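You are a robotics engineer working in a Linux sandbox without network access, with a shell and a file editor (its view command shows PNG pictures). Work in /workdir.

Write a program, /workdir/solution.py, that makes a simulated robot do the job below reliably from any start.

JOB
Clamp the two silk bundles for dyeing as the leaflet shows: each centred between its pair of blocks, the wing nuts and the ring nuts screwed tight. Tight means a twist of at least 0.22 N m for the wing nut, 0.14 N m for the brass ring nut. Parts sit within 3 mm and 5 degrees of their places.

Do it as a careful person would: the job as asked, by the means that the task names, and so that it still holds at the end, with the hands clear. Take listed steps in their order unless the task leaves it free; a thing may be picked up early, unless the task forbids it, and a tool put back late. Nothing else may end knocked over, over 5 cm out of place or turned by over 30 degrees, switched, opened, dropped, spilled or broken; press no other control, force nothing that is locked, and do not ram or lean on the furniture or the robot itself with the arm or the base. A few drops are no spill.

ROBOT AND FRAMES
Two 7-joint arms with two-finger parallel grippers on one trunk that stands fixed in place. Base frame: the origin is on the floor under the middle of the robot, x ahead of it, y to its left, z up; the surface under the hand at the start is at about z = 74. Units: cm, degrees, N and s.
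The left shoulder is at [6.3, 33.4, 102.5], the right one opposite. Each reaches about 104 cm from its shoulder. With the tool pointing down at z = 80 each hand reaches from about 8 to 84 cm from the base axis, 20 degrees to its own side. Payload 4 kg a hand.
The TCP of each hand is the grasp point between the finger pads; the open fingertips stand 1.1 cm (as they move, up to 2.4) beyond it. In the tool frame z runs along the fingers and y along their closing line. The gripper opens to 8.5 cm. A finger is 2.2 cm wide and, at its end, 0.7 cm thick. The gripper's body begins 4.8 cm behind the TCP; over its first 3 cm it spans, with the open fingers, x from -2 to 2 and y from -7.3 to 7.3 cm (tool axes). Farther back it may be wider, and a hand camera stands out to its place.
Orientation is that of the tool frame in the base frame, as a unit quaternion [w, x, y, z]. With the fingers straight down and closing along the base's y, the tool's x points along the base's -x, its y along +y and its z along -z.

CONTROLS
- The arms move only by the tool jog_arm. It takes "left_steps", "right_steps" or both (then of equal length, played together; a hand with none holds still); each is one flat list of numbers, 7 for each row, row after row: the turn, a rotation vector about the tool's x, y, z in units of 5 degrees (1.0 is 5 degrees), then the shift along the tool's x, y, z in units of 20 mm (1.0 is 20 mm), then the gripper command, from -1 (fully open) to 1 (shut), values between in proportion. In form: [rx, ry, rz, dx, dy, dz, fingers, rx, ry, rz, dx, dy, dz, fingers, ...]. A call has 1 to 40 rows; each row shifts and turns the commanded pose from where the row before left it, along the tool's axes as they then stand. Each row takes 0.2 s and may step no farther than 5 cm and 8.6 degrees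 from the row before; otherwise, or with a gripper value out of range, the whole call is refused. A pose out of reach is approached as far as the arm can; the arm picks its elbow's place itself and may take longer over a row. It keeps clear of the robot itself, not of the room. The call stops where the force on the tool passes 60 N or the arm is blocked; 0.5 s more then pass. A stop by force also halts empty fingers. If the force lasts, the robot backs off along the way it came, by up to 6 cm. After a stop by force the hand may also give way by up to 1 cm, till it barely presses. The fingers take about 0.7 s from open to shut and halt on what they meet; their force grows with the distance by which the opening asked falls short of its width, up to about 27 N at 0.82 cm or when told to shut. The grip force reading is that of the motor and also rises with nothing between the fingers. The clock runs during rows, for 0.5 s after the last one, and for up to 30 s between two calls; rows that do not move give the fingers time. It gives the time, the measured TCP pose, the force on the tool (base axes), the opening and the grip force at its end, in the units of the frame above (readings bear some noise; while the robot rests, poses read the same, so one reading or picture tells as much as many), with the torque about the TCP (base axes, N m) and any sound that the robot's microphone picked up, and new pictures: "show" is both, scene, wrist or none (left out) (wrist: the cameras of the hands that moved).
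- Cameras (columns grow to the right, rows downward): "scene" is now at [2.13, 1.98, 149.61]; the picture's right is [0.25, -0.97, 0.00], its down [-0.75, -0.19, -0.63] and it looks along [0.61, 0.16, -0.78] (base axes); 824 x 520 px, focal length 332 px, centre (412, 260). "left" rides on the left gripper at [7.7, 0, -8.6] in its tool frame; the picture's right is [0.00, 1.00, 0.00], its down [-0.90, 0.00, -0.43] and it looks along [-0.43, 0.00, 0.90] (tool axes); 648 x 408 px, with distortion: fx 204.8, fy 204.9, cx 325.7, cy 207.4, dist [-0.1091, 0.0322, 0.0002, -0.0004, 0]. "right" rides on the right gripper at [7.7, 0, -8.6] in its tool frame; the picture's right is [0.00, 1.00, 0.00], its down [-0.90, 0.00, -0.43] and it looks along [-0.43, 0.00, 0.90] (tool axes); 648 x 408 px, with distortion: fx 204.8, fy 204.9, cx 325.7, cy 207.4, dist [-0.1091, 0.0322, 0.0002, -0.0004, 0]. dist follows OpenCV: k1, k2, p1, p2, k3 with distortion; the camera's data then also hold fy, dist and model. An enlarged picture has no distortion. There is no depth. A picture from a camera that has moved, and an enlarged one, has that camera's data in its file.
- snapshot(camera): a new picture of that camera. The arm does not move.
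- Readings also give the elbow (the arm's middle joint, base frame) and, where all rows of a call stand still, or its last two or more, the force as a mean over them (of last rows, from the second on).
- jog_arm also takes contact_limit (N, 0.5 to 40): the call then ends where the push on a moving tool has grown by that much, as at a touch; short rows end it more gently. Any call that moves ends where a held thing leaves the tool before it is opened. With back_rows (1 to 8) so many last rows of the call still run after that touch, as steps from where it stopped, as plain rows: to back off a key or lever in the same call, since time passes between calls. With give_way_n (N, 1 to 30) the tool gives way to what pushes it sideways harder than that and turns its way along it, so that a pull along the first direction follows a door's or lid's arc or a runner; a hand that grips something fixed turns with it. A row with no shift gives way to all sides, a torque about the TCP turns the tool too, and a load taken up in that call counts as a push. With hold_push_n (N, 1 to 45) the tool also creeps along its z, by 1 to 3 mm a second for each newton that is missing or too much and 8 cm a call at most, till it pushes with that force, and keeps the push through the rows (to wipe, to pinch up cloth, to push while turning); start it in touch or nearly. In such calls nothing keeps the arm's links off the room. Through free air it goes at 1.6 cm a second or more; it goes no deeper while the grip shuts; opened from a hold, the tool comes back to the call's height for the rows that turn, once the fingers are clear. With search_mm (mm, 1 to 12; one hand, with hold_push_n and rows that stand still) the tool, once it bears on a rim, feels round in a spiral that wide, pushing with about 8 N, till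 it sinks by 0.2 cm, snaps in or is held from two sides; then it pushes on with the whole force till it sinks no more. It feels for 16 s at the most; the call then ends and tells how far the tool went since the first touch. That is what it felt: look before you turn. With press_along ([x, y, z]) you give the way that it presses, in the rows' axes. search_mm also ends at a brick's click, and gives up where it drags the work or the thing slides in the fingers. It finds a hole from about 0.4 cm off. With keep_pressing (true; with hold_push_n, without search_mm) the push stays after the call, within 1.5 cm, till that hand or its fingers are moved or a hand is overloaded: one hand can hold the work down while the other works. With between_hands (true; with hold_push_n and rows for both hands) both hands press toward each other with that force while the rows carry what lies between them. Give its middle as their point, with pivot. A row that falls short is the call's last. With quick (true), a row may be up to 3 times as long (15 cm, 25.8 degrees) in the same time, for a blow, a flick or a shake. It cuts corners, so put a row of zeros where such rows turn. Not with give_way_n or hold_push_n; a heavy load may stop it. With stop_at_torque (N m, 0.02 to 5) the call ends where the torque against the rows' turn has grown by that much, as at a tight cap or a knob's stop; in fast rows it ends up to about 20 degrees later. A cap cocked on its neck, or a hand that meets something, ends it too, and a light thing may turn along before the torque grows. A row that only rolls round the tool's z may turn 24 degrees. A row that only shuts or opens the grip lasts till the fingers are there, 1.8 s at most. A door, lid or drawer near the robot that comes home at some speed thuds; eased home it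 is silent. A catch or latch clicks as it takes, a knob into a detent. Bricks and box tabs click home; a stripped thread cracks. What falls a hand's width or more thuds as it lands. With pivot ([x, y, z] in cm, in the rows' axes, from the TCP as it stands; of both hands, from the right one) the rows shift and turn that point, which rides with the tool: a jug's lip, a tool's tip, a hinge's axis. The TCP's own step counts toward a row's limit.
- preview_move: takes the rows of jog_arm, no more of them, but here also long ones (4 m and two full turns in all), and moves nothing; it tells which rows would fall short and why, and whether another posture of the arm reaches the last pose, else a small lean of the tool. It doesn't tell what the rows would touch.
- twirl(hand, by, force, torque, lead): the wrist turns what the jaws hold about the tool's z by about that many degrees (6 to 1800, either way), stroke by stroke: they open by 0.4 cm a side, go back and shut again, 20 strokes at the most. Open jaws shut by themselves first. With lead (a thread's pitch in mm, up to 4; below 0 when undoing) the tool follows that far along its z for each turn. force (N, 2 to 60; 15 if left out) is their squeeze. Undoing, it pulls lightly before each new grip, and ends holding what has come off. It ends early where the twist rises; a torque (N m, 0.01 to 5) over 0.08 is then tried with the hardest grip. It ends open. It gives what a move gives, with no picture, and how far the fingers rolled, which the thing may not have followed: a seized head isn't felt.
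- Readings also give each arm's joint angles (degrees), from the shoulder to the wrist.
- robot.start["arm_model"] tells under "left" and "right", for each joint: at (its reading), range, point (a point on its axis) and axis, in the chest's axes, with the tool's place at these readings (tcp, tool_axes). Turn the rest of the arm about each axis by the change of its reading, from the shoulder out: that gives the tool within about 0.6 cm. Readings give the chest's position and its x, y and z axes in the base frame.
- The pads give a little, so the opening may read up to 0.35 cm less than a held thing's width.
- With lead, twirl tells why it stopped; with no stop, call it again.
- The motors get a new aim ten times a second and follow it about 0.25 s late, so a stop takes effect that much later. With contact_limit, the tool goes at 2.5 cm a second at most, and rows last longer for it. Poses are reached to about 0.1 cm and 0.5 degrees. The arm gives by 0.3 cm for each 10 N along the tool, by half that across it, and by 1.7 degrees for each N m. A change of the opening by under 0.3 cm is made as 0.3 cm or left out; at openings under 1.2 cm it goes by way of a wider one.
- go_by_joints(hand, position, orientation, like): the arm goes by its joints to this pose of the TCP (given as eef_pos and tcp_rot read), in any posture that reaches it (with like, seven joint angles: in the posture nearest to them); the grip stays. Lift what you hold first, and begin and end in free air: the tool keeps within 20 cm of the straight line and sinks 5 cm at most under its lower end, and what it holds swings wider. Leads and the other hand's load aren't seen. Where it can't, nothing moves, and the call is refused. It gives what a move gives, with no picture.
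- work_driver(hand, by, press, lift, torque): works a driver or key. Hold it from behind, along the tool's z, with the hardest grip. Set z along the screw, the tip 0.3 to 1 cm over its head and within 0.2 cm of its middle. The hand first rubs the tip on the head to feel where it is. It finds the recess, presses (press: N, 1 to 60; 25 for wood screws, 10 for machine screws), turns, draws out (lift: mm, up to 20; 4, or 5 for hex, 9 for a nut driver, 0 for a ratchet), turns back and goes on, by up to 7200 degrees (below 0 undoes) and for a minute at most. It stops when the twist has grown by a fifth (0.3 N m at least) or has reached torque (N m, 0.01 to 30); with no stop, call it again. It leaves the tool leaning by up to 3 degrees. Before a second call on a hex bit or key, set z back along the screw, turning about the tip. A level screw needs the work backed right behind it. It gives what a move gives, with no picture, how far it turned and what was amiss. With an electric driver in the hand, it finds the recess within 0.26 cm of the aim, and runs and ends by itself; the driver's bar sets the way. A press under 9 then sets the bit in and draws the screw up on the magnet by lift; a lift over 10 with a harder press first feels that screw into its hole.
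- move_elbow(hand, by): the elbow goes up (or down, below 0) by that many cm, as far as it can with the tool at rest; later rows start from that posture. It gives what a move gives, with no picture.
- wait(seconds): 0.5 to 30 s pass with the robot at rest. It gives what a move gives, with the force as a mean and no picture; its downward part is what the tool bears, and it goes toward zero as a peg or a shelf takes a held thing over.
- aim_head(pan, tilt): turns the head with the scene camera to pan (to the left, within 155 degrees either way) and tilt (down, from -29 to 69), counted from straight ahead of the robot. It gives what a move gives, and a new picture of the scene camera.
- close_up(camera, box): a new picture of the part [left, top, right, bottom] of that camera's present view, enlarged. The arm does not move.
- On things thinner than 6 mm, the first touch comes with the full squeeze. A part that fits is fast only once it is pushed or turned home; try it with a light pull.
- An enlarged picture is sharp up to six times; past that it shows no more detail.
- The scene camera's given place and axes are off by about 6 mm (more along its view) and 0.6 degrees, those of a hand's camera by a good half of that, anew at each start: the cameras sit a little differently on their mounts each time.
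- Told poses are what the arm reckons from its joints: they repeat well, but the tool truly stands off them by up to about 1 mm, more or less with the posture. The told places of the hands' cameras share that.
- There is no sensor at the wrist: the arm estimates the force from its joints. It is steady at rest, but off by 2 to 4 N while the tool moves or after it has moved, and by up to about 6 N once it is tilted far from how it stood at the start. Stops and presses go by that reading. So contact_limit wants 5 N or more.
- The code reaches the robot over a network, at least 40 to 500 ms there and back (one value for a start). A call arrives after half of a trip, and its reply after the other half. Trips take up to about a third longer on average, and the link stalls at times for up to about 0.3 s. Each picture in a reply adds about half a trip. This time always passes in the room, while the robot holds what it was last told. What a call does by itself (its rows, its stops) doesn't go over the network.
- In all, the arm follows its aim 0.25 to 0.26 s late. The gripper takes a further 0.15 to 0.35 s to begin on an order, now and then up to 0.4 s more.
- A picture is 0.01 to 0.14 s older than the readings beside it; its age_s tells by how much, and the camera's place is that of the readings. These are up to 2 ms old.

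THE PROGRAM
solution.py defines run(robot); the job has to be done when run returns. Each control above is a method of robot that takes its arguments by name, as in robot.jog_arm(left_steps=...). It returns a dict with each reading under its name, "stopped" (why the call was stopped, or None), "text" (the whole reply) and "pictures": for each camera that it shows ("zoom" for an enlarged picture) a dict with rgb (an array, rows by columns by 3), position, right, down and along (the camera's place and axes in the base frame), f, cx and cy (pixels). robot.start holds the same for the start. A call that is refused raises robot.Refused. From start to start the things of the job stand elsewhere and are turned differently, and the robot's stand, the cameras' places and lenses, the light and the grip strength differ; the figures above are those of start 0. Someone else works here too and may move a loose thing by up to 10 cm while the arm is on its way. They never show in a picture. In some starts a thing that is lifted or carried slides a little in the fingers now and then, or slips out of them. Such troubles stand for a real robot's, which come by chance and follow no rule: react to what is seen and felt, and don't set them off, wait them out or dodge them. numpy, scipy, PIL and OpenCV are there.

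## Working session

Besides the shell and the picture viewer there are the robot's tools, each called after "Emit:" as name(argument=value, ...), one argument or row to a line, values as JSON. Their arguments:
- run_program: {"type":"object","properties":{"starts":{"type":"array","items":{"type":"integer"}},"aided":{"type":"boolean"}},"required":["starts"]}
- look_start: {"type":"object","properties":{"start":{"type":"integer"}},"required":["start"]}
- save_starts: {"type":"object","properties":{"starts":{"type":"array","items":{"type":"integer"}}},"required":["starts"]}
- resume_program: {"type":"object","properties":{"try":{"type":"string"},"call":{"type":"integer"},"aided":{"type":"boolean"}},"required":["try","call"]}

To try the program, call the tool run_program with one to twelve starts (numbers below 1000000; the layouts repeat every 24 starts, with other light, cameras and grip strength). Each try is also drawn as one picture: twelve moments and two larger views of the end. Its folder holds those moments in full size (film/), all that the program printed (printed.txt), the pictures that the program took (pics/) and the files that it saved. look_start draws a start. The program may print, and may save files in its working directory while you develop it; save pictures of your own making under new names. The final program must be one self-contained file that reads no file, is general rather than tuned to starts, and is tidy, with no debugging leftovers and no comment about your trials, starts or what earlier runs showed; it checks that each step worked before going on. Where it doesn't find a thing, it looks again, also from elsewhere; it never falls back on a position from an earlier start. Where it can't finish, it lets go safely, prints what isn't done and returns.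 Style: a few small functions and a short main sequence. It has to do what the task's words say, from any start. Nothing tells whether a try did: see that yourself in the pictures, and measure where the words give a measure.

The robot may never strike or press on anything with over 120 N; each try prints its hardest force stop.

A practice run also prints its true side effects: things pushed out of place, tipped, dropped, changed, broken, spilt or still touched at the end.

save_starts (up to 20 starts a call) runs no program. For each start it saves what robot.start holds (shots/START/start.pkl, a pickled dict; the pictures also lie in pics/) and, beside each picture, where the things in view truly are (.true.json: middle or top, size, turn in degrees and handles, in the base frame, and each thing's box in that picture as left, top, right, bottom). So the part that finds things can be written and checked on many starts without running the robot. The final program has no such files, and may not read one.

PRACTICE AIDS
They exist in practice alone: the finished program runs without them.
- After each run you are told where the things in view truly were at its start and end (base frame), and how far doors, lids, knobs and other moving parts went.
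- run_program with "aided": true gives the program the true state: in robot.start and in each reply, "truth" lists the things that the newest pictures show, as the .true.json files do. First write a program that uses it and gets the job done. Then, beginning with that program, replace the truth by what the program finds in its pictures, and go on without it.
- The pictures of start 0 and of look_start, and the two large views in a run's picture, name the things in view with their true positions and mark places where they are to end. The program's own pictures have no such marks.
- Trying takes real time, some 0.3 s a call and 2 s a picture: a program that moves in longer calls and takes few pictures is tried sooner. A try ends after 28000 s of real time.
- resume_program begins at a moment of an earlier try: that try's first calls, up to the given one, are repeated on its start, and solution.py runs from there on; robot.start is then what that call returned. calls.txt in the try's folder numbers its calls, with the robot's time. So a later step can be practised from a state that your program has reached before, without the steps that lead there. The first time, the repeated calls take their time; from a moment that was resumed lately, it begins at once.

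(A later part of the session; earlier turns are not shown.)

View /workdir/runs/001_start0/pics/001_zoom.png

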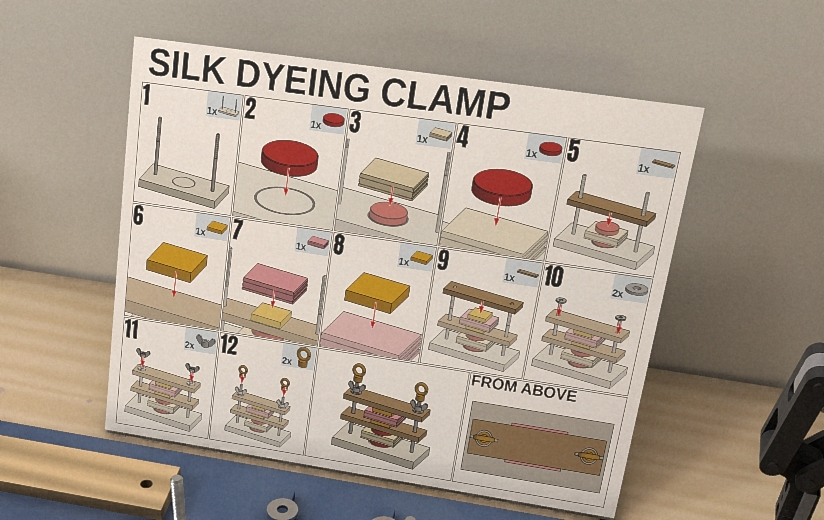

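View /workdir/runs/001_start0/pics/002_zoom.png

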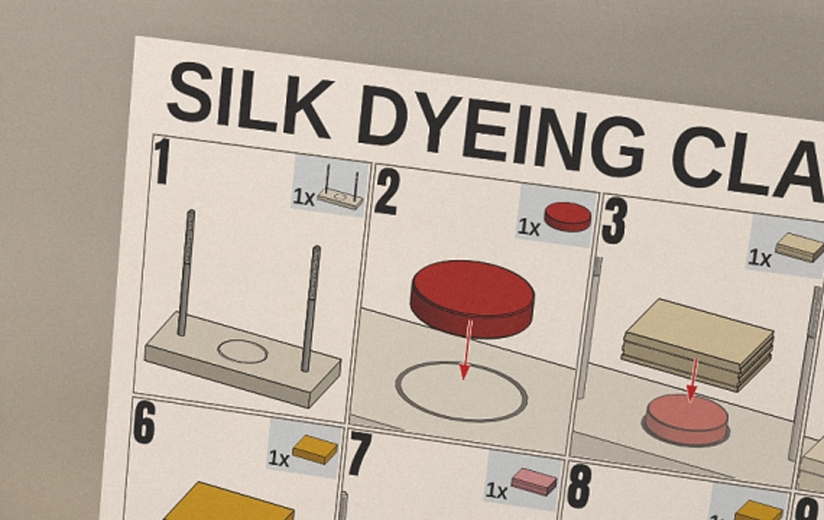

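View /workdir/runs/001_start0/pics/003_zoom.png

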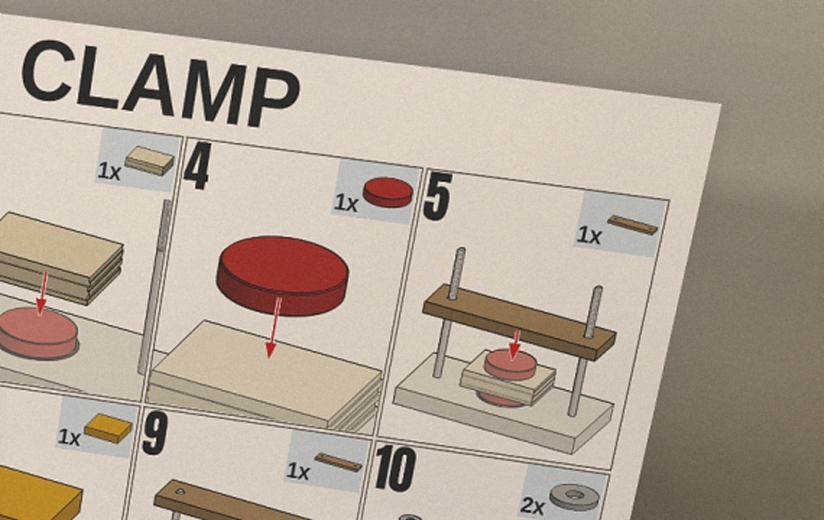

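View /workdir/runs/001_start0/pics/004_zoom.png

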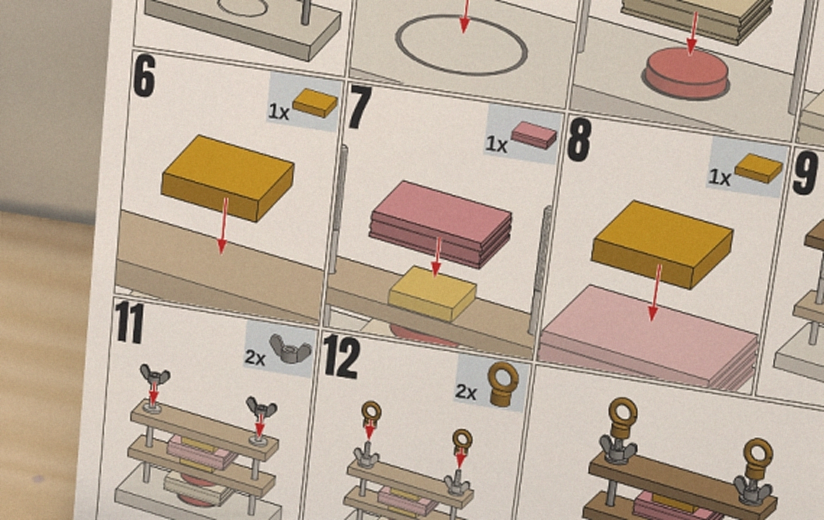

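View /workdir/runs/001_start0/pics/005_zoom.png

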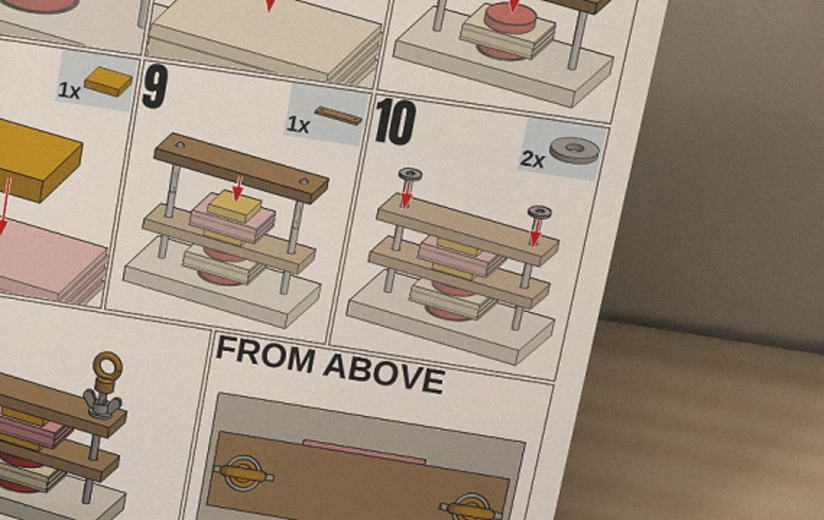

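View /workdir/runs/001_start0/pics/006_zoom.png

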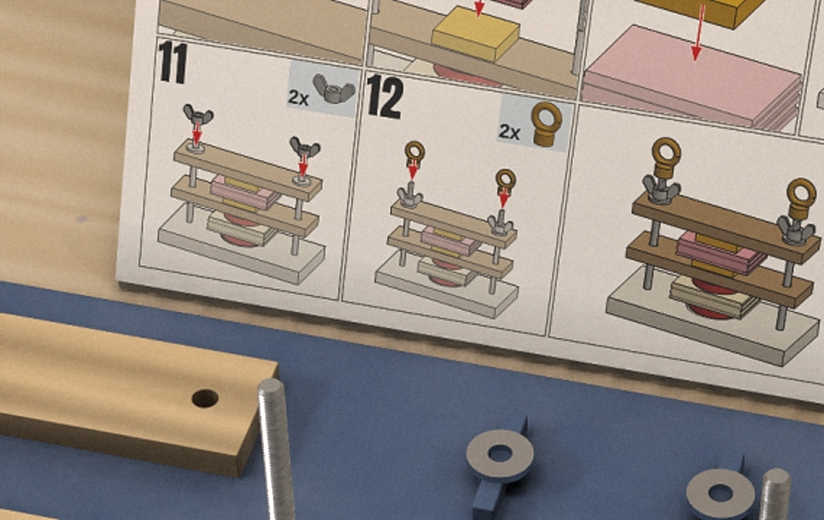

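View /workdir/runs/001_start0/pics/007_zoom.png

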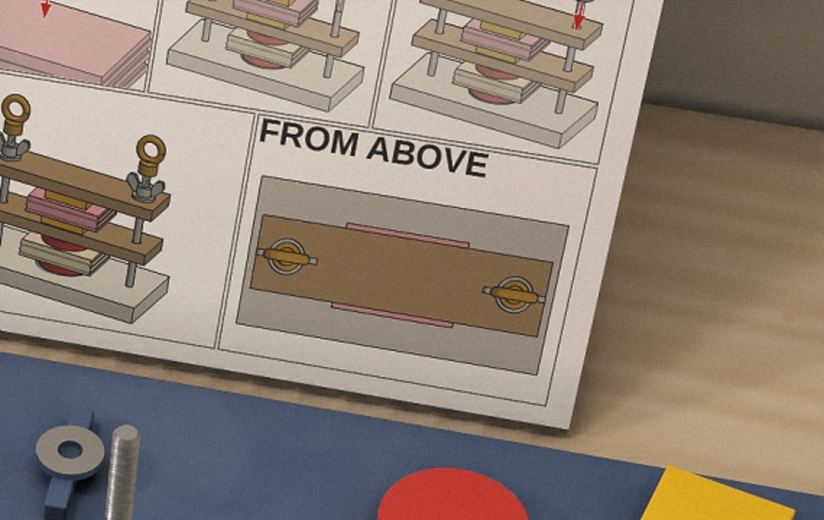

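View /workdir/runs/001_start0/pics/008_zoom.png

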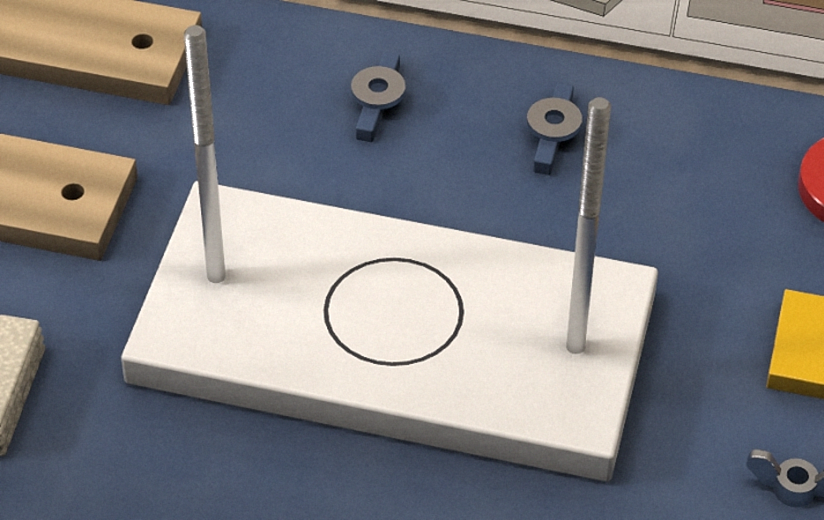

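View /workdir/runs/001_start0/pics/009_zoom.png

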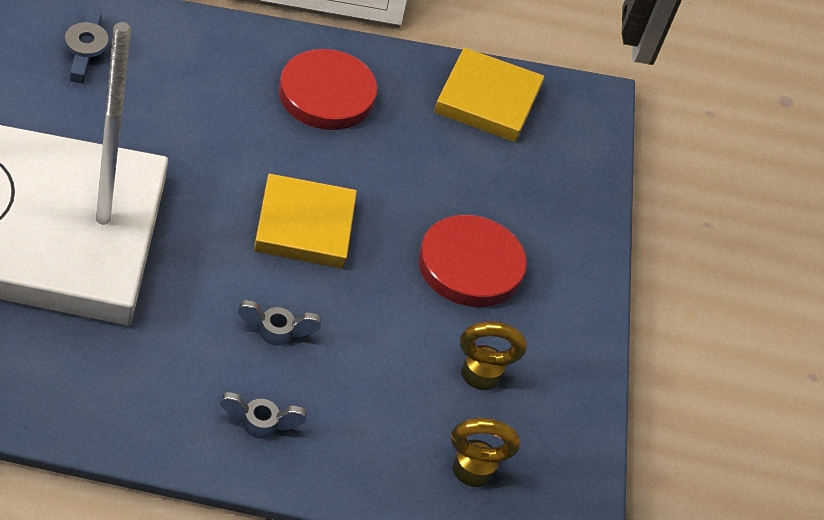

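View /workdir/runs/001_start0/pics/010_zoom.png

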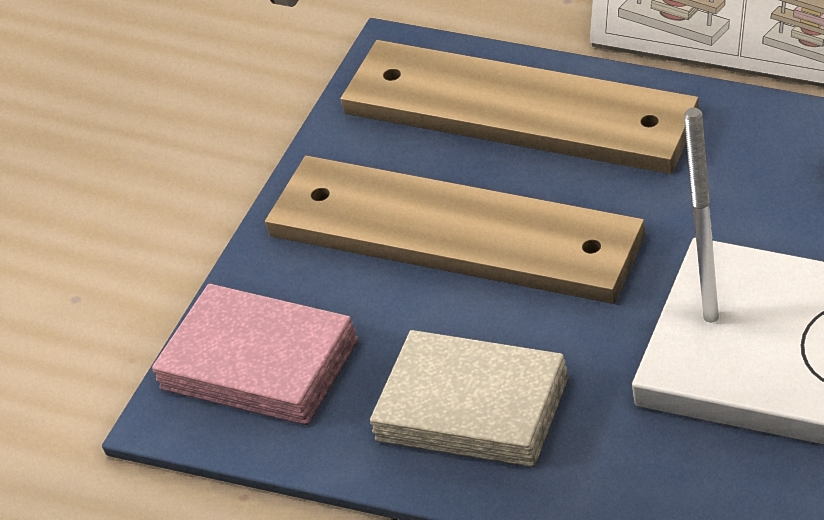

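View /workdir/runs/001_start0/film.png

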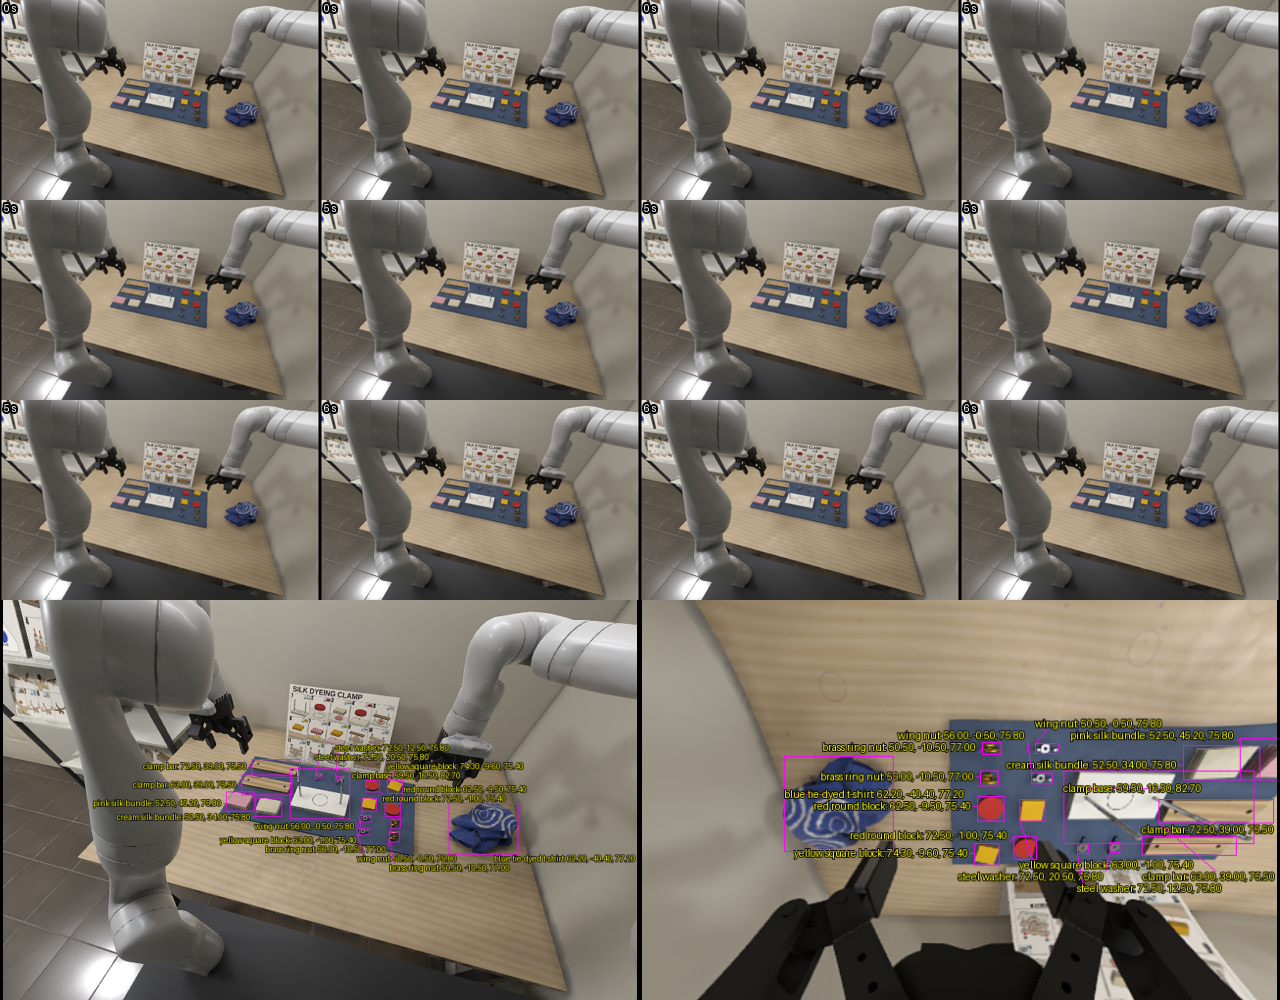

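```bash
cd /workdir && cat > /tmp/a.py <<'E'
import json,pickle,sys
import numpy as np
from PIL import Image
ims=[]
for s in range(12):
    st=pickle.load(open(f'shots/{s}/start.pkl','rb'))
    T={}
    print('---',s,st['left_eef_pos'],st['right_eef_pos'],st['head pan, tilt'],st['chest position'], st['left_tcp_rot'], st['right_tcp_rot'],st['left_joint angles'],st['right_joint angles'])
    for c in ('scene','left','right'):
        for t in json.load(open(f'shots/{s}/pics/000_{c}.true.json'))['things']:
            T[(t['name'],tuple(t['centre']))]=t
    for t in T.values(): print('   ',t['name'],t['centre'],t.get('size'),t.get('yaw'),t.get('foot_top_z'))
    ims.append(st['pictures']['scene']['rgb'])
for k in range(2):
    Image.fromarray(np.vstack([np.hstack(ims[k*6+i*2:k*6+i*2+2]) for i in range(3)])).save(f'/tmp/m{k}.png')
E
python3 /tmp/a.py
```

```text
--- 0 [47.85, 38.58, 105.74] [52.16, -15.16, 102.65] [14.4, 51.0] [-0.01, 0.0, 102.49] [0.0, 0.0, 1.0, 0.0] [0.0, -0.001, 1.0, 0.002] [38.1, 25.3, 69.8, 87.3, -23.8, 84.0, -147.6] [-2.2, 31.8, -40.4, 74.7, 20.1, 80.6, 143.0]
    clamp base [59.5, 16.5, 82.7] [20.0, 10.0, 15.6] -90.0 [74.9, 90.5]
    red round block [72.5, -1.0, 75.4] [5.2, 5.2, 1.0] 90.0 [74.9, 75.9]
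    red round block [62.5, -9.5, 75.4] [5.2, 5.2, 1.0] 121.0 [74.9, 75.9]
    cream silk bundle [52.5, 34.0, 75.8] [8.0, 5.7, 1.8] 93.0 [74.9, 76.7]
    clamp bar [72.5, 39.0, 75.5] [19.0, 5.0, 1.2] 90.0 [74.9, 76.1]
    yellow square block [74.3, -9.6, 75.4] [4.6, 4.6, 1.0] 76.0 [74.9, 75.9]
    yellow square block [63.0, -1.0, 75.4] [4.6, 4.6, 1.0] 90.0 [74.9, 75.9]
    pink silk bundle [52.5, 45.2, 75.8] [8.0, 5.7, 1.8] 88.0 [74.9, 76.7]
    clamp bar [63.0, 39.0, 75.5] [19.0, 5.0, 1.2] 90.0 [74.9, 76.1]
    steel washer [72.5, 20.5, 75.8] [2.4, 2.4, 0.3] 90.0 [75.7, 76.0]
    steel washer [72.5, 12.5, 75.8] [2.4, 2.4, 0.3] 90.0 [75.7, 76.0]
    wing nut [56.0, -0.5, 75.8] [4.0, 1.6, 1.9] 90.0 [74.9, 76.8]
    brass ring nut [56.0, -10.5, 77.0] [3.3, 1.9, 4.2] 90.0 [74.9, 79.1]
    wing nut [50.5, -0.5, 75.8] [4.0, 1.6, 1.9] 90.0 [74.9, 76.8]
    brass ring nut [50.5, -10.5, 77.0] [3.3, 1.9, 4.2] 90.0 [74.9, 79.1]
    blue tie-dyed t-shirt [62.2, -40.4, 77.2] None None None
--- 1 [44.25, 12.59, 105.91] [50.37, -20.41, 100.09] [7.7, 52.5] [0.03, 0.01, 102.46] [0.0, -0.001, 1.0, 0.0] [0.0, 0.0, 1.0, 0.0] [6.2, 20.2, -31.4, 82.5, 10.5, 80.3, 142.1] [-15.3, 31.3, -50.5, 84.8, 24.5, 75.4, 142.7]
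    clamp base [59.5, 1.5, 82.7] [20.0, 10.0, 15.6] -90.0 [74.9, 90.5]
    red round block [71.8, -14.6, 75.4] [5.2, 5.2, 1.0] -150.0 [74.9, 75.9]
    red round block [64.8, -27.7, 75.4] [5.2, 5.2, 1.0] -42.0 [74.9, 75.9]
    cream silk bundle [52.5, 19.0, 75.8] [8.0, 5.7, 1.8] 93.0 [74.9, 76.7]
    clamp bar [72.5, 24.0, 75.5] [19.0, 5.0, 1.2] 90.0 [74.9, 76.1]
    yellow square block [72.5, -26.0, 75.4] [4.6, 4.6, 1.0] 90.0 [74.9, 75.9]
    yellow square block [64.0, -17.0, 75.4] [4.6, 4.6, 1.0] 108.0 [74.9, 75.9]
    pink silk bundle [52.5, 30.2, 75.8] [8.0, 5.7, 1.8] 88.0 [74.9, 76.7]
    clamp bar [63.0, 24.0, 75.5] [19.0, 5.0, 1.2] 90.0 [74.9, 76.1]
    steel washer [72.5, 5.5, 75.8] [2.4, 2.4, 0.3] 90.0 [75.7, 76.0]
    steel washer [72.5, -2.5, 75.8] [2.4, 2.4, 0.3] 90.0 [75.7, 76.0]
    wing nut [56.0, -15.5, 75.8] [4.0, 1.6, 1.9] 90.0 [74.9, 76.8]
    brass ring nut [56.0, -25.5, 77.0] [3.3, 1.9, 4.2] 90.0 [74.9, 79.1]
    wing nut [49.4, -16.2, 75.8] [4.0, 1.6, 1.9] 140.0 [74.9, 76.8]
    brass ring nut [50.5, -25.5, 77.0] [3.3, 1.9, 4.2] 90.0 [74.9, 79.1]
    blue work board [62.0, 1.5, 74.8] [68.0, 32.0, 1.7] -90.0 [74.0, 75.7]
--- 2 [53.11, 11.45, 102.29] [46.46, -28.12, 102.95] [-8.4, 53.5] [-0.01, -0.01, 102.47] [-0.001, -0.003, 1.0, -0.002] [-0.001, -0.001, 1.0, 0.004] [7.2, 33.3, -31.7, 69.9, 16.8, 81.2, 142.6] [-41.2, 38.2, -83.9, 90.8, 37.7, 85.4, 135.7]
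    clamp base [59.5, -3.5, 82.7] [20.0, 10.0, 15.6] -90.0 [74.9, 90.5]
    red round block [72.5, -21.0, 75.4] [5.2, 5.2, 1.0] 90.0 [74.9, 75.9]
    red round block [63.0, -31.0, 75.4] [5.2, 5.2, 1.0] 90.0 [74.9, 75.9]
    cream silk bundle [52.5, 14.0, 75.8] [8.0, 5.7, 1.8] 93.0 [74.9, 76.7]
    clamp bar [72.5, 19.0, 75.5] [19.0, 5.0, 1.2] 90.0 [74.9, 76.1]
    yellow square block [72.5, -31.0, 75.4] [4.6, 4.6, 1.0] 90.0 [74.9, 75.9]
    yellow square block [63.0, -21.0, 75.4] [4.6, 4.6, 1.0] 90.0 [74.9, 75.9]
    pink silk bundle [52.5, 25.2, 75.8] [8.0, 5.7, 1.8] 88.0 [74.9, 76.7]
    clamp bar [63.0, 19.0, 75.5] [19.0, 5.0, 1.2] 90.0 [74.9, 76.1]
    steel washer [72.5, 0.5, 75.8] [2.4, 2.4, 0.3] 90.0 [75.7, 76.0]
    steel washer [72.5, -7.5, 75.8] [2.4, 2.4, 0.3] 90.0 [75.7, 76.0]
    wing nut [55.2, -19.7, 75.8] [4.0, 1.6, 1.9] 42.0 [74.9, 76.8]
    brass ring nut [56.0, -30.5, 77.0] [3.3, 1.9, 4.2] 90.0 [74.9, 79.1]
    wing nut [50.5, -20.5, 75.8] [4.0, 1.6, 1.9] 90.0 [74.9, 76.8]
    brass ring nut [50.5, -30.5, 77.0] [3.3, 1.9, 4.2] 90.0 [74.9, 79.1]
    blue work board [62.0, -3.5, 74.8] [68.0, 32.0, 1.7] -90.0 [74.0, 75.7]
--- 3 [49.4, 22.65, 101.5] [51.2, -18.23, 103.01] [8.7, 50.9] [0.0, 0.01, 102.49] [0.0, -0.001, 1.0, 0.0] [0.0, 0.0, 1.0, 0.0] [-27.1, 37.7, -71.9, 85.6, 35.8, 82.6, 134.2] [-9.4, 30.6, -46.3, 78.1, 21.9, 80.4, 143.6]
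    clamp base [64.5, 1.5, 82.7] [20.0, 10.0, 15.6] -90.0 [74.9, 90.5]
    red round block [77.5, -16.0, 75.4] [5.2, 5.2, 1.0] 90.0 [74.9, 75.9]
    red round block [68.0, -26.0, 75.4] [5.2, 5.2, 1.0] 90.0 [74.9, 75.9]
    cream silk bundle [57.5, 19.0, 75.8] [8.0, 5.7, 1.8] 93.0 [74.9, 76.7]
    clamp bar [77.5, 24.0, 75.5] [19.0, 5.0, 1.2] 90.0 [74.9, 76.1]
    yellow square block [77.5, -26.0, 75.4] [4.6, 4.6, 1.0] 90.0 [74.9, 75.9]
    yellow square block [68.0, -16.0, 75.4] [4.6, 4.6, 1.0] 90.0 [74.9, 75.9]
    pink silk bundle [56.5, 28.0, 75.8] [8.0, 5.7, 1.8] 179.0 [74.9, 76.7]
    clamp bar [68.0, 24.0, 75.5] [19.0, 5.0, 1.2] 90.0 [74.9, 76.1]
    steel washer [77.5, 5.5, 75.8] [2.4, 2.4, 0.3] 90.0 [75.7, 76.0]
    steel washer [77.5, -2.5, 75.8] [2.4, 2.4, 0.3] 90.0 [75.7, 76.0]
    wing nut [60.4, -13.6, 75.8] [4.0, 1.6, 1.9] 178.0 [74.9, 76.8]
    brass ring nut [61.0, -25.5, 77.0] [3.3, 1.9, 4.2] 90.0 [74.9, 79.1]
    wing nut [55.5, -15.5, 75.8] [4.0, 1.6, 1.9] 90.0 [74.9, 76.8]
    brass ring nut [55.5, -25.5, 77.0] [3.3, 1.9, 4.2] 90.0 [74.9, 79.1]
    blue work board [67.0, 1.5, 74.8] [68.0, 32.0, 1.7] -90.0 [74.0, 75.7]
--- 4 [49.38, 22.53, 103.92] [51.76, -16.48, 101.81] [4.9, 48.7] [-0.01, -0.01, 102.47] [-0.001, 0.0, 1.0, 0.0] [-0.001, -0.001, 1.0, 0.0] [-26.2, 35.2, -70.1, 82.3, 32.9, 85.1, 136.9] [-3.2, 30.7, -38.7, 77.4, 19.0, 78.5, 144.7]
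    clamp base [64.5, 6.5, 82.7] [20.0, 10.0, 15.6] -90.0 [74.9, 90.5]
    red round block [77.5, -11.0, 75.4] [5.2, 5.2, 1.0] 90.0 [74.9, 75.9]
    red round block [69.7, -19.3, 75.4] [5.2, 5.2, 1.0] -148.0 [74.9, 75.9]
    cream silk bundle [57.5, 24.0, 75.8] [8.0, 5.7, 1.8] 93.0 [74.9, 76.7]
    clamp bar [77.5, 29.0, 75.5] [19.0, 5.0, 1.2] 90.0 [74.9, 76.1]
    yellow square block [77.5, -21.0, 75.4] [4.6, 4.6, 1.0] 90.0 [74.9, 75.9]
    yellow square block [68.0, -11.0, 75.4] [4.6, 4.6, 1.0] 90.0 [74.9, 75.9]
    pink silk bundle [57.5, 35.2, 75.8] [8.0, 5.7, 1.8] 88.0 [74.9, 76.7]
    clamp bar [68.0, 29.0, 75.5] [19.0, 5.0, 1.2] 90.0 [74.9, 76.1]
    steel washer [77.5, 10.5, 75.8] [2.4, 2.4, 0.3] 90.0 [75.7, 76.0]
    steel washer [77.5, 2.5, 75.8] [2.4, 2.4, 0.3] 90.0 [75.7, 76.0]
    wing nut [62.1, -11.9, 75.8] [4.0, 1.6, 1.9] 137.0 [74.9, 76.8]
    brass ring nut [61.9, -19.6, 77.0] [3.3, 1.9, 4.2] -164.0 [74.9, 79.1]
    wing nut [55.5, -10.5, 75.8] [4.0, 1.6, 1.9] 90.0 [74.9, 76.8]
    brass ring nut [55.5, -20.5, 77.0] [3.3, 1.9, 4.2] 90.0 [74.9, 79.1]
    blue work board [67.0, 6.5, 74.8] [68.0, 32.0, 1.7] -90.0 [74.0, 75.7]
--- 5 [43.64, 14.47, 107.88] [48.43, -24.71, 102.24] [-2.7, 48.9] [-0.02, -0.0, 102.49] [0.0, 0.0, 1.0, 0.0] [0.001, 0.0, 1.0, 0.001] [4.7, 17.4, -29.7, 82.2, 8.6, 82.7, 145.6] [-30.3, 33.2, -68.5, 87.5, 31.1, 80.5, 139.9]
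    clamp base [64.5, -3.5, 82.7] [20.0, 10.0, 15.6] -90.0 [74.9, 90.5]
    red round block [77.5, -21.0, 75.4] [5.2, 5.2, 1.0] 90.0 [74.9, 75.9]
    red round block [69.5, -31.8, 75.4] [5.2, 5.2, 1.0] 102.0 [74.9, 75.9]
    cream silk bundle [57.5, 14.0, 75.8] [8.0, 5.7, 1.8] 93.0 [74.9, 76.7]
    clamp bar [84.4, 25.5, 75.4] [19.0, 5.0, 1.2] -167.0 [74.0, 76.8]
    yellow square block [77.2, -29.4, 75.4] [4.6, 4.6, 1.0] -134.0 [74.9, 75.9]
    yellow square block [68.0, -21.0, 75.4] [4.6, 4.6, 1.0] 90.0 [74.9, 75.9]
    pink silk bundle [57.5, 25.2, 75.8] [8.0, 5.7, 1.8] 88.0 [74.9, 76.7]
    clamp bar [68.0, 19.0, 75.5] [19.0, 5.0, 1.2] 90.0 [74.9, 76.1]
    steel washer [77.5, 0.5, 75.8] [2.4, 2.4, 0.3] 90.0 [75.7, 76.0]
    steel washer [77.5, -7.5, 75.8] [2.4, 2.4, 0.3] 90.0 [75.7, 76.0]
    wing nut [61.0, -20.5, 75.8] [4.0, 1.6, 1.9] 90.0 [74.9, 76.8]
    brass ring nut [61.0, -30.5, 77.0] [3.3, 1.9, 4.2] 90.0 [74.9, 79.1]
    wing nut [55.5, -20.5, 75.8] [4.0, 1.6, 1.9] 90.0 [74.9, 76.8]
    brass ring nut [55.5, -30.5, 77.0] [3.3, 1.9, 4.2] 90.0 [74.9, 79.1]
    blue work board [67.0, -3.5, 74.8] [68.0, 32.0, 1.7] -90.0 [74.0, 75.7]
--- 6 [51.22, 18.1, 103.73] [47.27, -26.84, 107.49] [5.8, 49.9] [0.01, -0.01, 102.48] [-0.001, -0.001, 1.0, 0.0] [0.001, -0.001, 1.0, 0.0] [-15.7, 36.3, -62.9, 76.6, 31.9, 85.7, 135.4] [-36.4, 31.7, -76.1, 82.6, 30.7, 89.0, 142.1]
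    clamp base [64.5, 1.5, 82.7] [20.0, 10.0, 15.6] -90.0 [74.9, 90.5]
    red round block [77.5, -16.0, 75.4] [5.2, 5.2, 1.0] 90.0 [74.9, 75.9]
    red round block [68.0, -26.0, 75.4] [5.2, 5.2, 1.0] 90.0 [74.9, 75.9]
    cream silk bundle [57.5, 19.0, 75.8] [8.0, 5.7, 1.8] 93.0 [74.9, 76.7]
    clamp bar [77.5, 24.0, 75.5] [19.0, 5.0, 1.2] 90.0 [74.9, 76.1]
    yellow square block [77.5, -26.0, 75.4] [4.6, 4.6, 1.0] 90.0 [74.9, 75.9]
    yellow square block [70.0, -17.6, 75.4] [4.6, 4.6, 1.0] -146.0 [74.9, 75.9]
    pink silk bundle [58.7, 31.8, 75.8] [8.0, 5.7, 1.8] 67.0 [74.9, 76.7]
    clamp bar [68.0, 24.0, 75.5] [19.0, 5.0, 1.2] 90.0 [74.9, 76.1]
    steel washer [77.5, 5.5, 75.8] [2.4, 2.4, 0.3] 90.0 [75.7, 76.0]
    steel washer [77.5, -2.5, 75.8] [2.4, 2.4, 0.3] 90.0 [75.7, 76.0]
    wing nut [61.0, -15.5, 75.8] [4.0, 1.6, 1.9] 90.0 [74.9, 76.8]
    brass ring nut [61.0, -25.5, 77.0] [3.3, 1.9, 4.2] 90.0 [74.9, 79.1]
    wing nut [55.5, -15.5, 75.8] [4.0, 1.6, 1.9] 90.0 [74.9, 76.8]
    brass ring nut [55.0, -24.3, 77.0] [3.3, 1.9, 4.2] -19.0 [74.9, 79.1]
    blue work board [67.0, 1.5, 74.8] [68.0, 32.0, 1.7] -90.0 [74.0, 75.7]
--- 7 [45.77, 29.31, 107.4] [51.87, -16.18, 102.9] [18.9, 49.8] [0.01, -0.02, 102.49] [0.0, -0.001, 1.0, 0.0] [0.0, 0.0, 1.0, 0.0] [-38.6, 23.3, -64.7, 85.9, 21.1, 84.1, 153.5] [-3.9, 31.1, -41.2, 75.5, 20.2, 80.7, 143.6]
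    clamp base [65.9, 12.9, 82.7] [20.0, 10.0, 15.6] 89.0 [74.9, 90.5]
    red round block [77.5, -1.0, 75.4] [5.2, 5.2, 1.0] 90.0 [74.9, 75.9]
    red round block [68.4, -9.8, 75.4] [5.2, 5.2, 1.0] 64.0 [74.9, 75.9]
    cream silk bundle [57.5, 34.0, 75.8] [8.0, 5.7, 1.8] 93.0 [74.9, 76.7]
    clamp bar [77.5, 39.0, 75.5] [19.0, 5.0, 1.2] 90.0 [74.9, 76.1]
    yellow square block [77.5, -11.0, 75.4] [4.6, 4.6, 1.0] 90.0 [74.9, 75.9]
    yellow square block [68.0, -1.0, 75.4] [4.6, 4.6, 1.0] 90.0 [74.9, 75.9]
    pink silk bundle [58.3, 45.9, 75.8] [8.0, 5.7, 1.8] -4.0 [74.9, 76.7]
    clamp bar [67.4, 42.7, 75.5] [19.0, 5.0, 1.2] -97.0 [74.9, 76.1]
    steel washer [77.5, 20.5, 75.8] [2.4, 2.4, 0.3] 90.0 [75.7, 76.0]
    steel washer [77.5, 12.5, 75.8] [2.4, 2.4, 0.3] 90.0 [75.7, 76.0]
    wing nut [61.0, -0.5, 75.8] [4.0, 1.6, 1.9] 90.0 [74.9, 76.8]
    brass ring nut [61.0, -10.5, 77.0] [3.3, 1.9, 4.2] 90.0 [74.9, 79.1]
    wing nut [56.4, 1.0, 75.8] [4.0, 1.6, 1.9] -141.0 [74.9, 76.8]
    brass ring nut [55.5, -10.5, 77.0] [3.3, 1.9, 4.2] 90.0 [74.9, 79.1]
    blue tie-dyed t-shirt [67.2, -40.4, 77.2] None None None
--- 8 [48.91, 36.76, 101.47] [45.14, -8.94, 107.19] [9.5, 48.0] [0.01, -0.0, 102.48] [0.001, 0.001, 1.0, 0.0] [0.0, 0.0, 1.0, -0.001] [41.0, 31.1, 73.6, 91.9, -30.3, 79.9, -144.1] [19.3, 21.8, -18.6, 75.8, 6.9, 83.5, 142.5]
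    clamp base [64.5, 16.5, 82.7] [20.0, 10.0, 15.6] -90.0 [74.9, 90.5]
    red round block [77.5, -1.0, 75.4] [5.2, 5.2, 1.0] 90.0 [74.9, 75.9]
    red round block [69.2, -11.1, 75.4] [5.2, 5.2, 1.0] 90.0 [74.9, 75.9]
    cream silk bundle [57.5, 34.0, 75.8] [8.0, 5.7, 1.8] 93.0 [74.9, 76.7]
    clamp bar [76.6, 44.2, 75.5] [19.0, 5.0, 1.2] 99.0 [74.9, 76.1]
    yellow square block [77.5, -11.0, 75.4] [4.6, 4.6, 1.0] 90.0 [74.9, 75.9]
    yellow square block [68.0, -1.0, 75.4] [4.6, 4.6, 1.0] 90.0 [74.9, 75.9]
    pink silk bundle [58.9, 46.0, 75.8] [8.0, 5.7, 1.8] -1.0 [74.9, 76.7]
    clamp bar [68.0, 39.0, 75.5] [19.0, 5.0, 1.2] 90.0 [74.9, 76.1]
    steel washer [77.5, 20.5, 75.8] [2.4, 2.4, 0.3] 90.0 [75.7, 76.0]
    steel washer [77.5, 12.5, 75.8] [2.4, 2.4, 0.3] 90.0 [75.7, 76.0]
    wing nut [61.0, -0.5, 75.8] [4.0, 1.6, 1.9] 90.0 [74.9, 76.8]
    brass ring nut [61.0, -10.5, 77.0] [3.3, 1.9, 4.2] 90.0 [74.9, 79.1]
    wing nut [55.5, -0.5, 75.8] [4.0, 1.6, 1.9] 90.0 [74.9, 76.8]
    brass ring nut [55.5, -10.5, 77.0] [3.3, 1.9, 4.2] 90.0 [74.9, 79.1]
    blue work board [67.0, 16.5, 74.8] [68.0, 32.0, 1.7] -90.0 [74.0, 75.7]
--- 9 [49.25, 38.81, 109.54] [44.7, -10.66, 104.61] [20.4, 41.4] [0.0, 0.01, 102.48] [0.0, 0.002, 1.0, 0.001] [0.0, -0.001, 1.0, 0.0] [32.8, 24.1, 63.8, 78.7, -21.4, 90.0, -151.0] [6.6, 23.1, -34.9, 81.8, 13.2, 79.2, 138.2]
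    clamp base [59.5, 16.5, 82.7] [20.0, 10.0, 15.6] -90.0 [74.9, 90.5]
    red round block [72.5, -1.0, 75.4] [5.2, 5.2, 1.0] 90.0 [74.9, 75.9]
    red round block [64.1, -11.9, 75.4] [5.2, 5.2, 1.0] 41.0 [74.9, 75.9]
    cream silk bundle [53.6, 32.2, 75.8] [8.0, 5.7, 1.8] -20.0 [74.9, 76.7]
    clamp bar [73.9, 33.4, 75.5] [19.0, 5.0, 1.2] -99.0 [74.9, 76.1]
    yellow square block [74.4, -10.9, 75.4] [4.6, 4.6, 1.0] -85.0 [74.9, 75.9]
    yellow square block [63.0, -1.0, 75.4] [4.6, 4.6, 1.0] 90.0 [74.9, 75.9]
    pink silk bundle [52.5, 45.2, 75.8] [8.0, 5.7, 1.8] 88.0 [74.9, 76.7]
    clamp bar [63.0, 39.0, 75.5] [19.0, 5.0, 1.2] 90.0 [74.9, 76.1]
    steel washer [72.5, 20.5, 75.8] [2.4, 2.4, 0.3] 90.0 [75.7, 76.0]
    steel washer [72.5, 12.5, 75.8] [2.4, 2.4, 0.3] 90.0 [75.7, 76.0]
    wing nut [56.0, -0.5, 75.8] [4.0, 1.6, 1.9] 90.0 [74.9, 76.8]
    brass ring nut [56.0, -10.5, 77.0] [3.3, 1.9, 4.2] 90.0 [74.9, 79.1]
    wing nut [50.5, -0.5, 75.8] [4.0, 1.6, 1.9] 90.0 [74.9, 76.8]
    brass ring nut [50.5, -10.5, 77.0] [3.3, 1.9, 4.2] 90.0 [74.9, 79.1]
    blue work board [62.0, 16.5, 74.8] [68.0, 32.0, 1.7] -90.0 [74.0, 75.7]
--- 10 [49.99, 21.35, 103.71] [43.24, -15.7, 105.54] [7.2, 48.5] [-0.0, 0.0, 102.46] [-0.001, -0.002, 1.0, -0.001] [-0.001, 0.003, 1.0, 0.002] [-16.0, 28.3, -49.5, 81.2, 21.3, 80.3, 146.2] [-6.9, 19.4, -44.0, 87.1, 13.4, 79.0, 141.7]
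    clamp base [64.5, 6.5, 82.7] [20.0, 10.0, 15.6] -90.0 [74.9, 90.5]
    red round block [77.5, -11.0, 75.4] [5.2, 5.2, 1.0] 90.0 [74.9, 75.9]
    red round block [68.0, -21.0, 75.4] [5.2, 5.2, 1.0] 90.0 [74.9, 75.9]
    cream silk bundle [57.5, 24.0, 75.8] [8.0, 5.7, 1.8] 93.0 [74.9, 76.7]
    clamp bar [77.5, 29.0, 75.5] [19.0, 5.0, 1.2] 90.0 [74.9, 76.1]
    yellow square block [77.5, -21.0, 75.4] [4.6, 4.6, 1.0] 90.0 [74.9, 75.9]
    yellow square block [68.0, -11.0, 75.4] [4.6, 4.6, 1.0] 90.0 [74.9, 75.9]
    pink silk bundle [57.5, 35.2, 75.8] [8.0, 5.7, 1.8] 88.0 [74.9, 76.7]
    clamp bar [68.0, 29.0, 75.5] [19.0, 5.0, 1.2] 90.0 [74.9, 76.1]
    steel washer [77.5, 10.5, 75.8] [2.4, 2.4, 0.3] 90.0 [75.7, 76.0]
    steel washer [77.5, 2.5, 75.8] [2.4, 2.4, 0.3] 90.0 [75.7, 76.0]
    wing nut [61.0, -10.5, 75.8] [4.0, 1.6, 1.9] 90.0 [74.9, 76.8]
    brass ring nut [61.0, -20.5, 77.0] [3.3, 1.9, 4.2] 90.0 [74.9, 79.1]
    wing nut [55.3, -8.5, 75.8] [4.0, 1.6, 1.9] -179.0 [74.9, 76.8]
    brass ring nut [55.5, -20.5, 77.0] [3.3, 1.9, 4.2] 90.0 [74.9, 79.1]
    blue work board [67.0, 6.5, 74.8] [68.0, 32.0, 1.7] -90.0 [74.0, 75.7]
--- 11 [40.29, 22.17, 108.91] [49.95, -21.3, 104.54] [6.2, 49.1] [-0.01, 0.01, 102.48] [0.0, 0.001, 1.0, -0.001] [-0.001, -0.001, 1.0, 0.001] [-39.8, 27.2, -87.3, 89.9, 27.2, 88.8, 132.3] [-17.5, 29.1, -53.0, 80.0, 22.9, 82.2, 145.0]
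    clamp base [64.5, 6.5, 82.7] [20.0, 10.0, 15.6] -90.0 [74.9, 90.5]
    red round block [77.5, -11.0, 75.4] [5.2, 5.2, 1.0] 90.0 [74.9, 75.9]
    red round block [68.0, -20.1, 75.4] [5.2, 5.2, 1.0] 81.0 [74.9, 75.9]
    cream silk bundle [57.5, 24.0, 75.8] [8.0, 5.7, 1.8] 93.0 [74.9, 76.7]
    clamp bar [77.5, 29.0, 75.5] [19.0, 5.0, 1.2] 90.0 [74.9, 76.1]
    yellow square block [77.5, -21.0, 75.4] [4.6, 4.6, 1.0] 90.0 [74.9, 75.9]
    yellow square block [68.0, -11.0, 75.4] [4.6, 4.6, 1.0] 90.0 [74.9, 75.9]
    pink silk bundle [56.6, 33.3, 75.8] [8.0, 5.7, 1.8] 169.0 [74.9, 76.7]
    clamp bar [68.0, 29.0, 75.5] [19.0, 5.0, 1.2] 90.0 [74.9, 76.1]
    steel washer [77.5, 10.5, 75.8] [2.4, 2.4, 0.3] 90.0 [75.7, 76.0]
    steel washer [77.5, 2.5, 75.8] [2.4, 2.4, 0.3] 90.0 [75.7, 76.0]
    wing nut [61.0, -10.5, 75.8] [4.0, 1.6, 1.9] 90.0 [74.9, 76.8]
    brass ring nut [61.0, -20.5, 77.0] [3.3, 1.9, 4.2] 90.0 [74.9, 79.1]
    wing nut [54.7, -11.6, 75.8] [4.0, 1.6, 1.9] -97.0 [74.9, 76.8]
    brass ring nut [55.5, -20.5, 77.0] [3.3, 1.9, 4.2] 90.0 [74.9, 79.1]
    blue tie-dyed t-shirt [67.2, -50.4, 77.2] None None None
```

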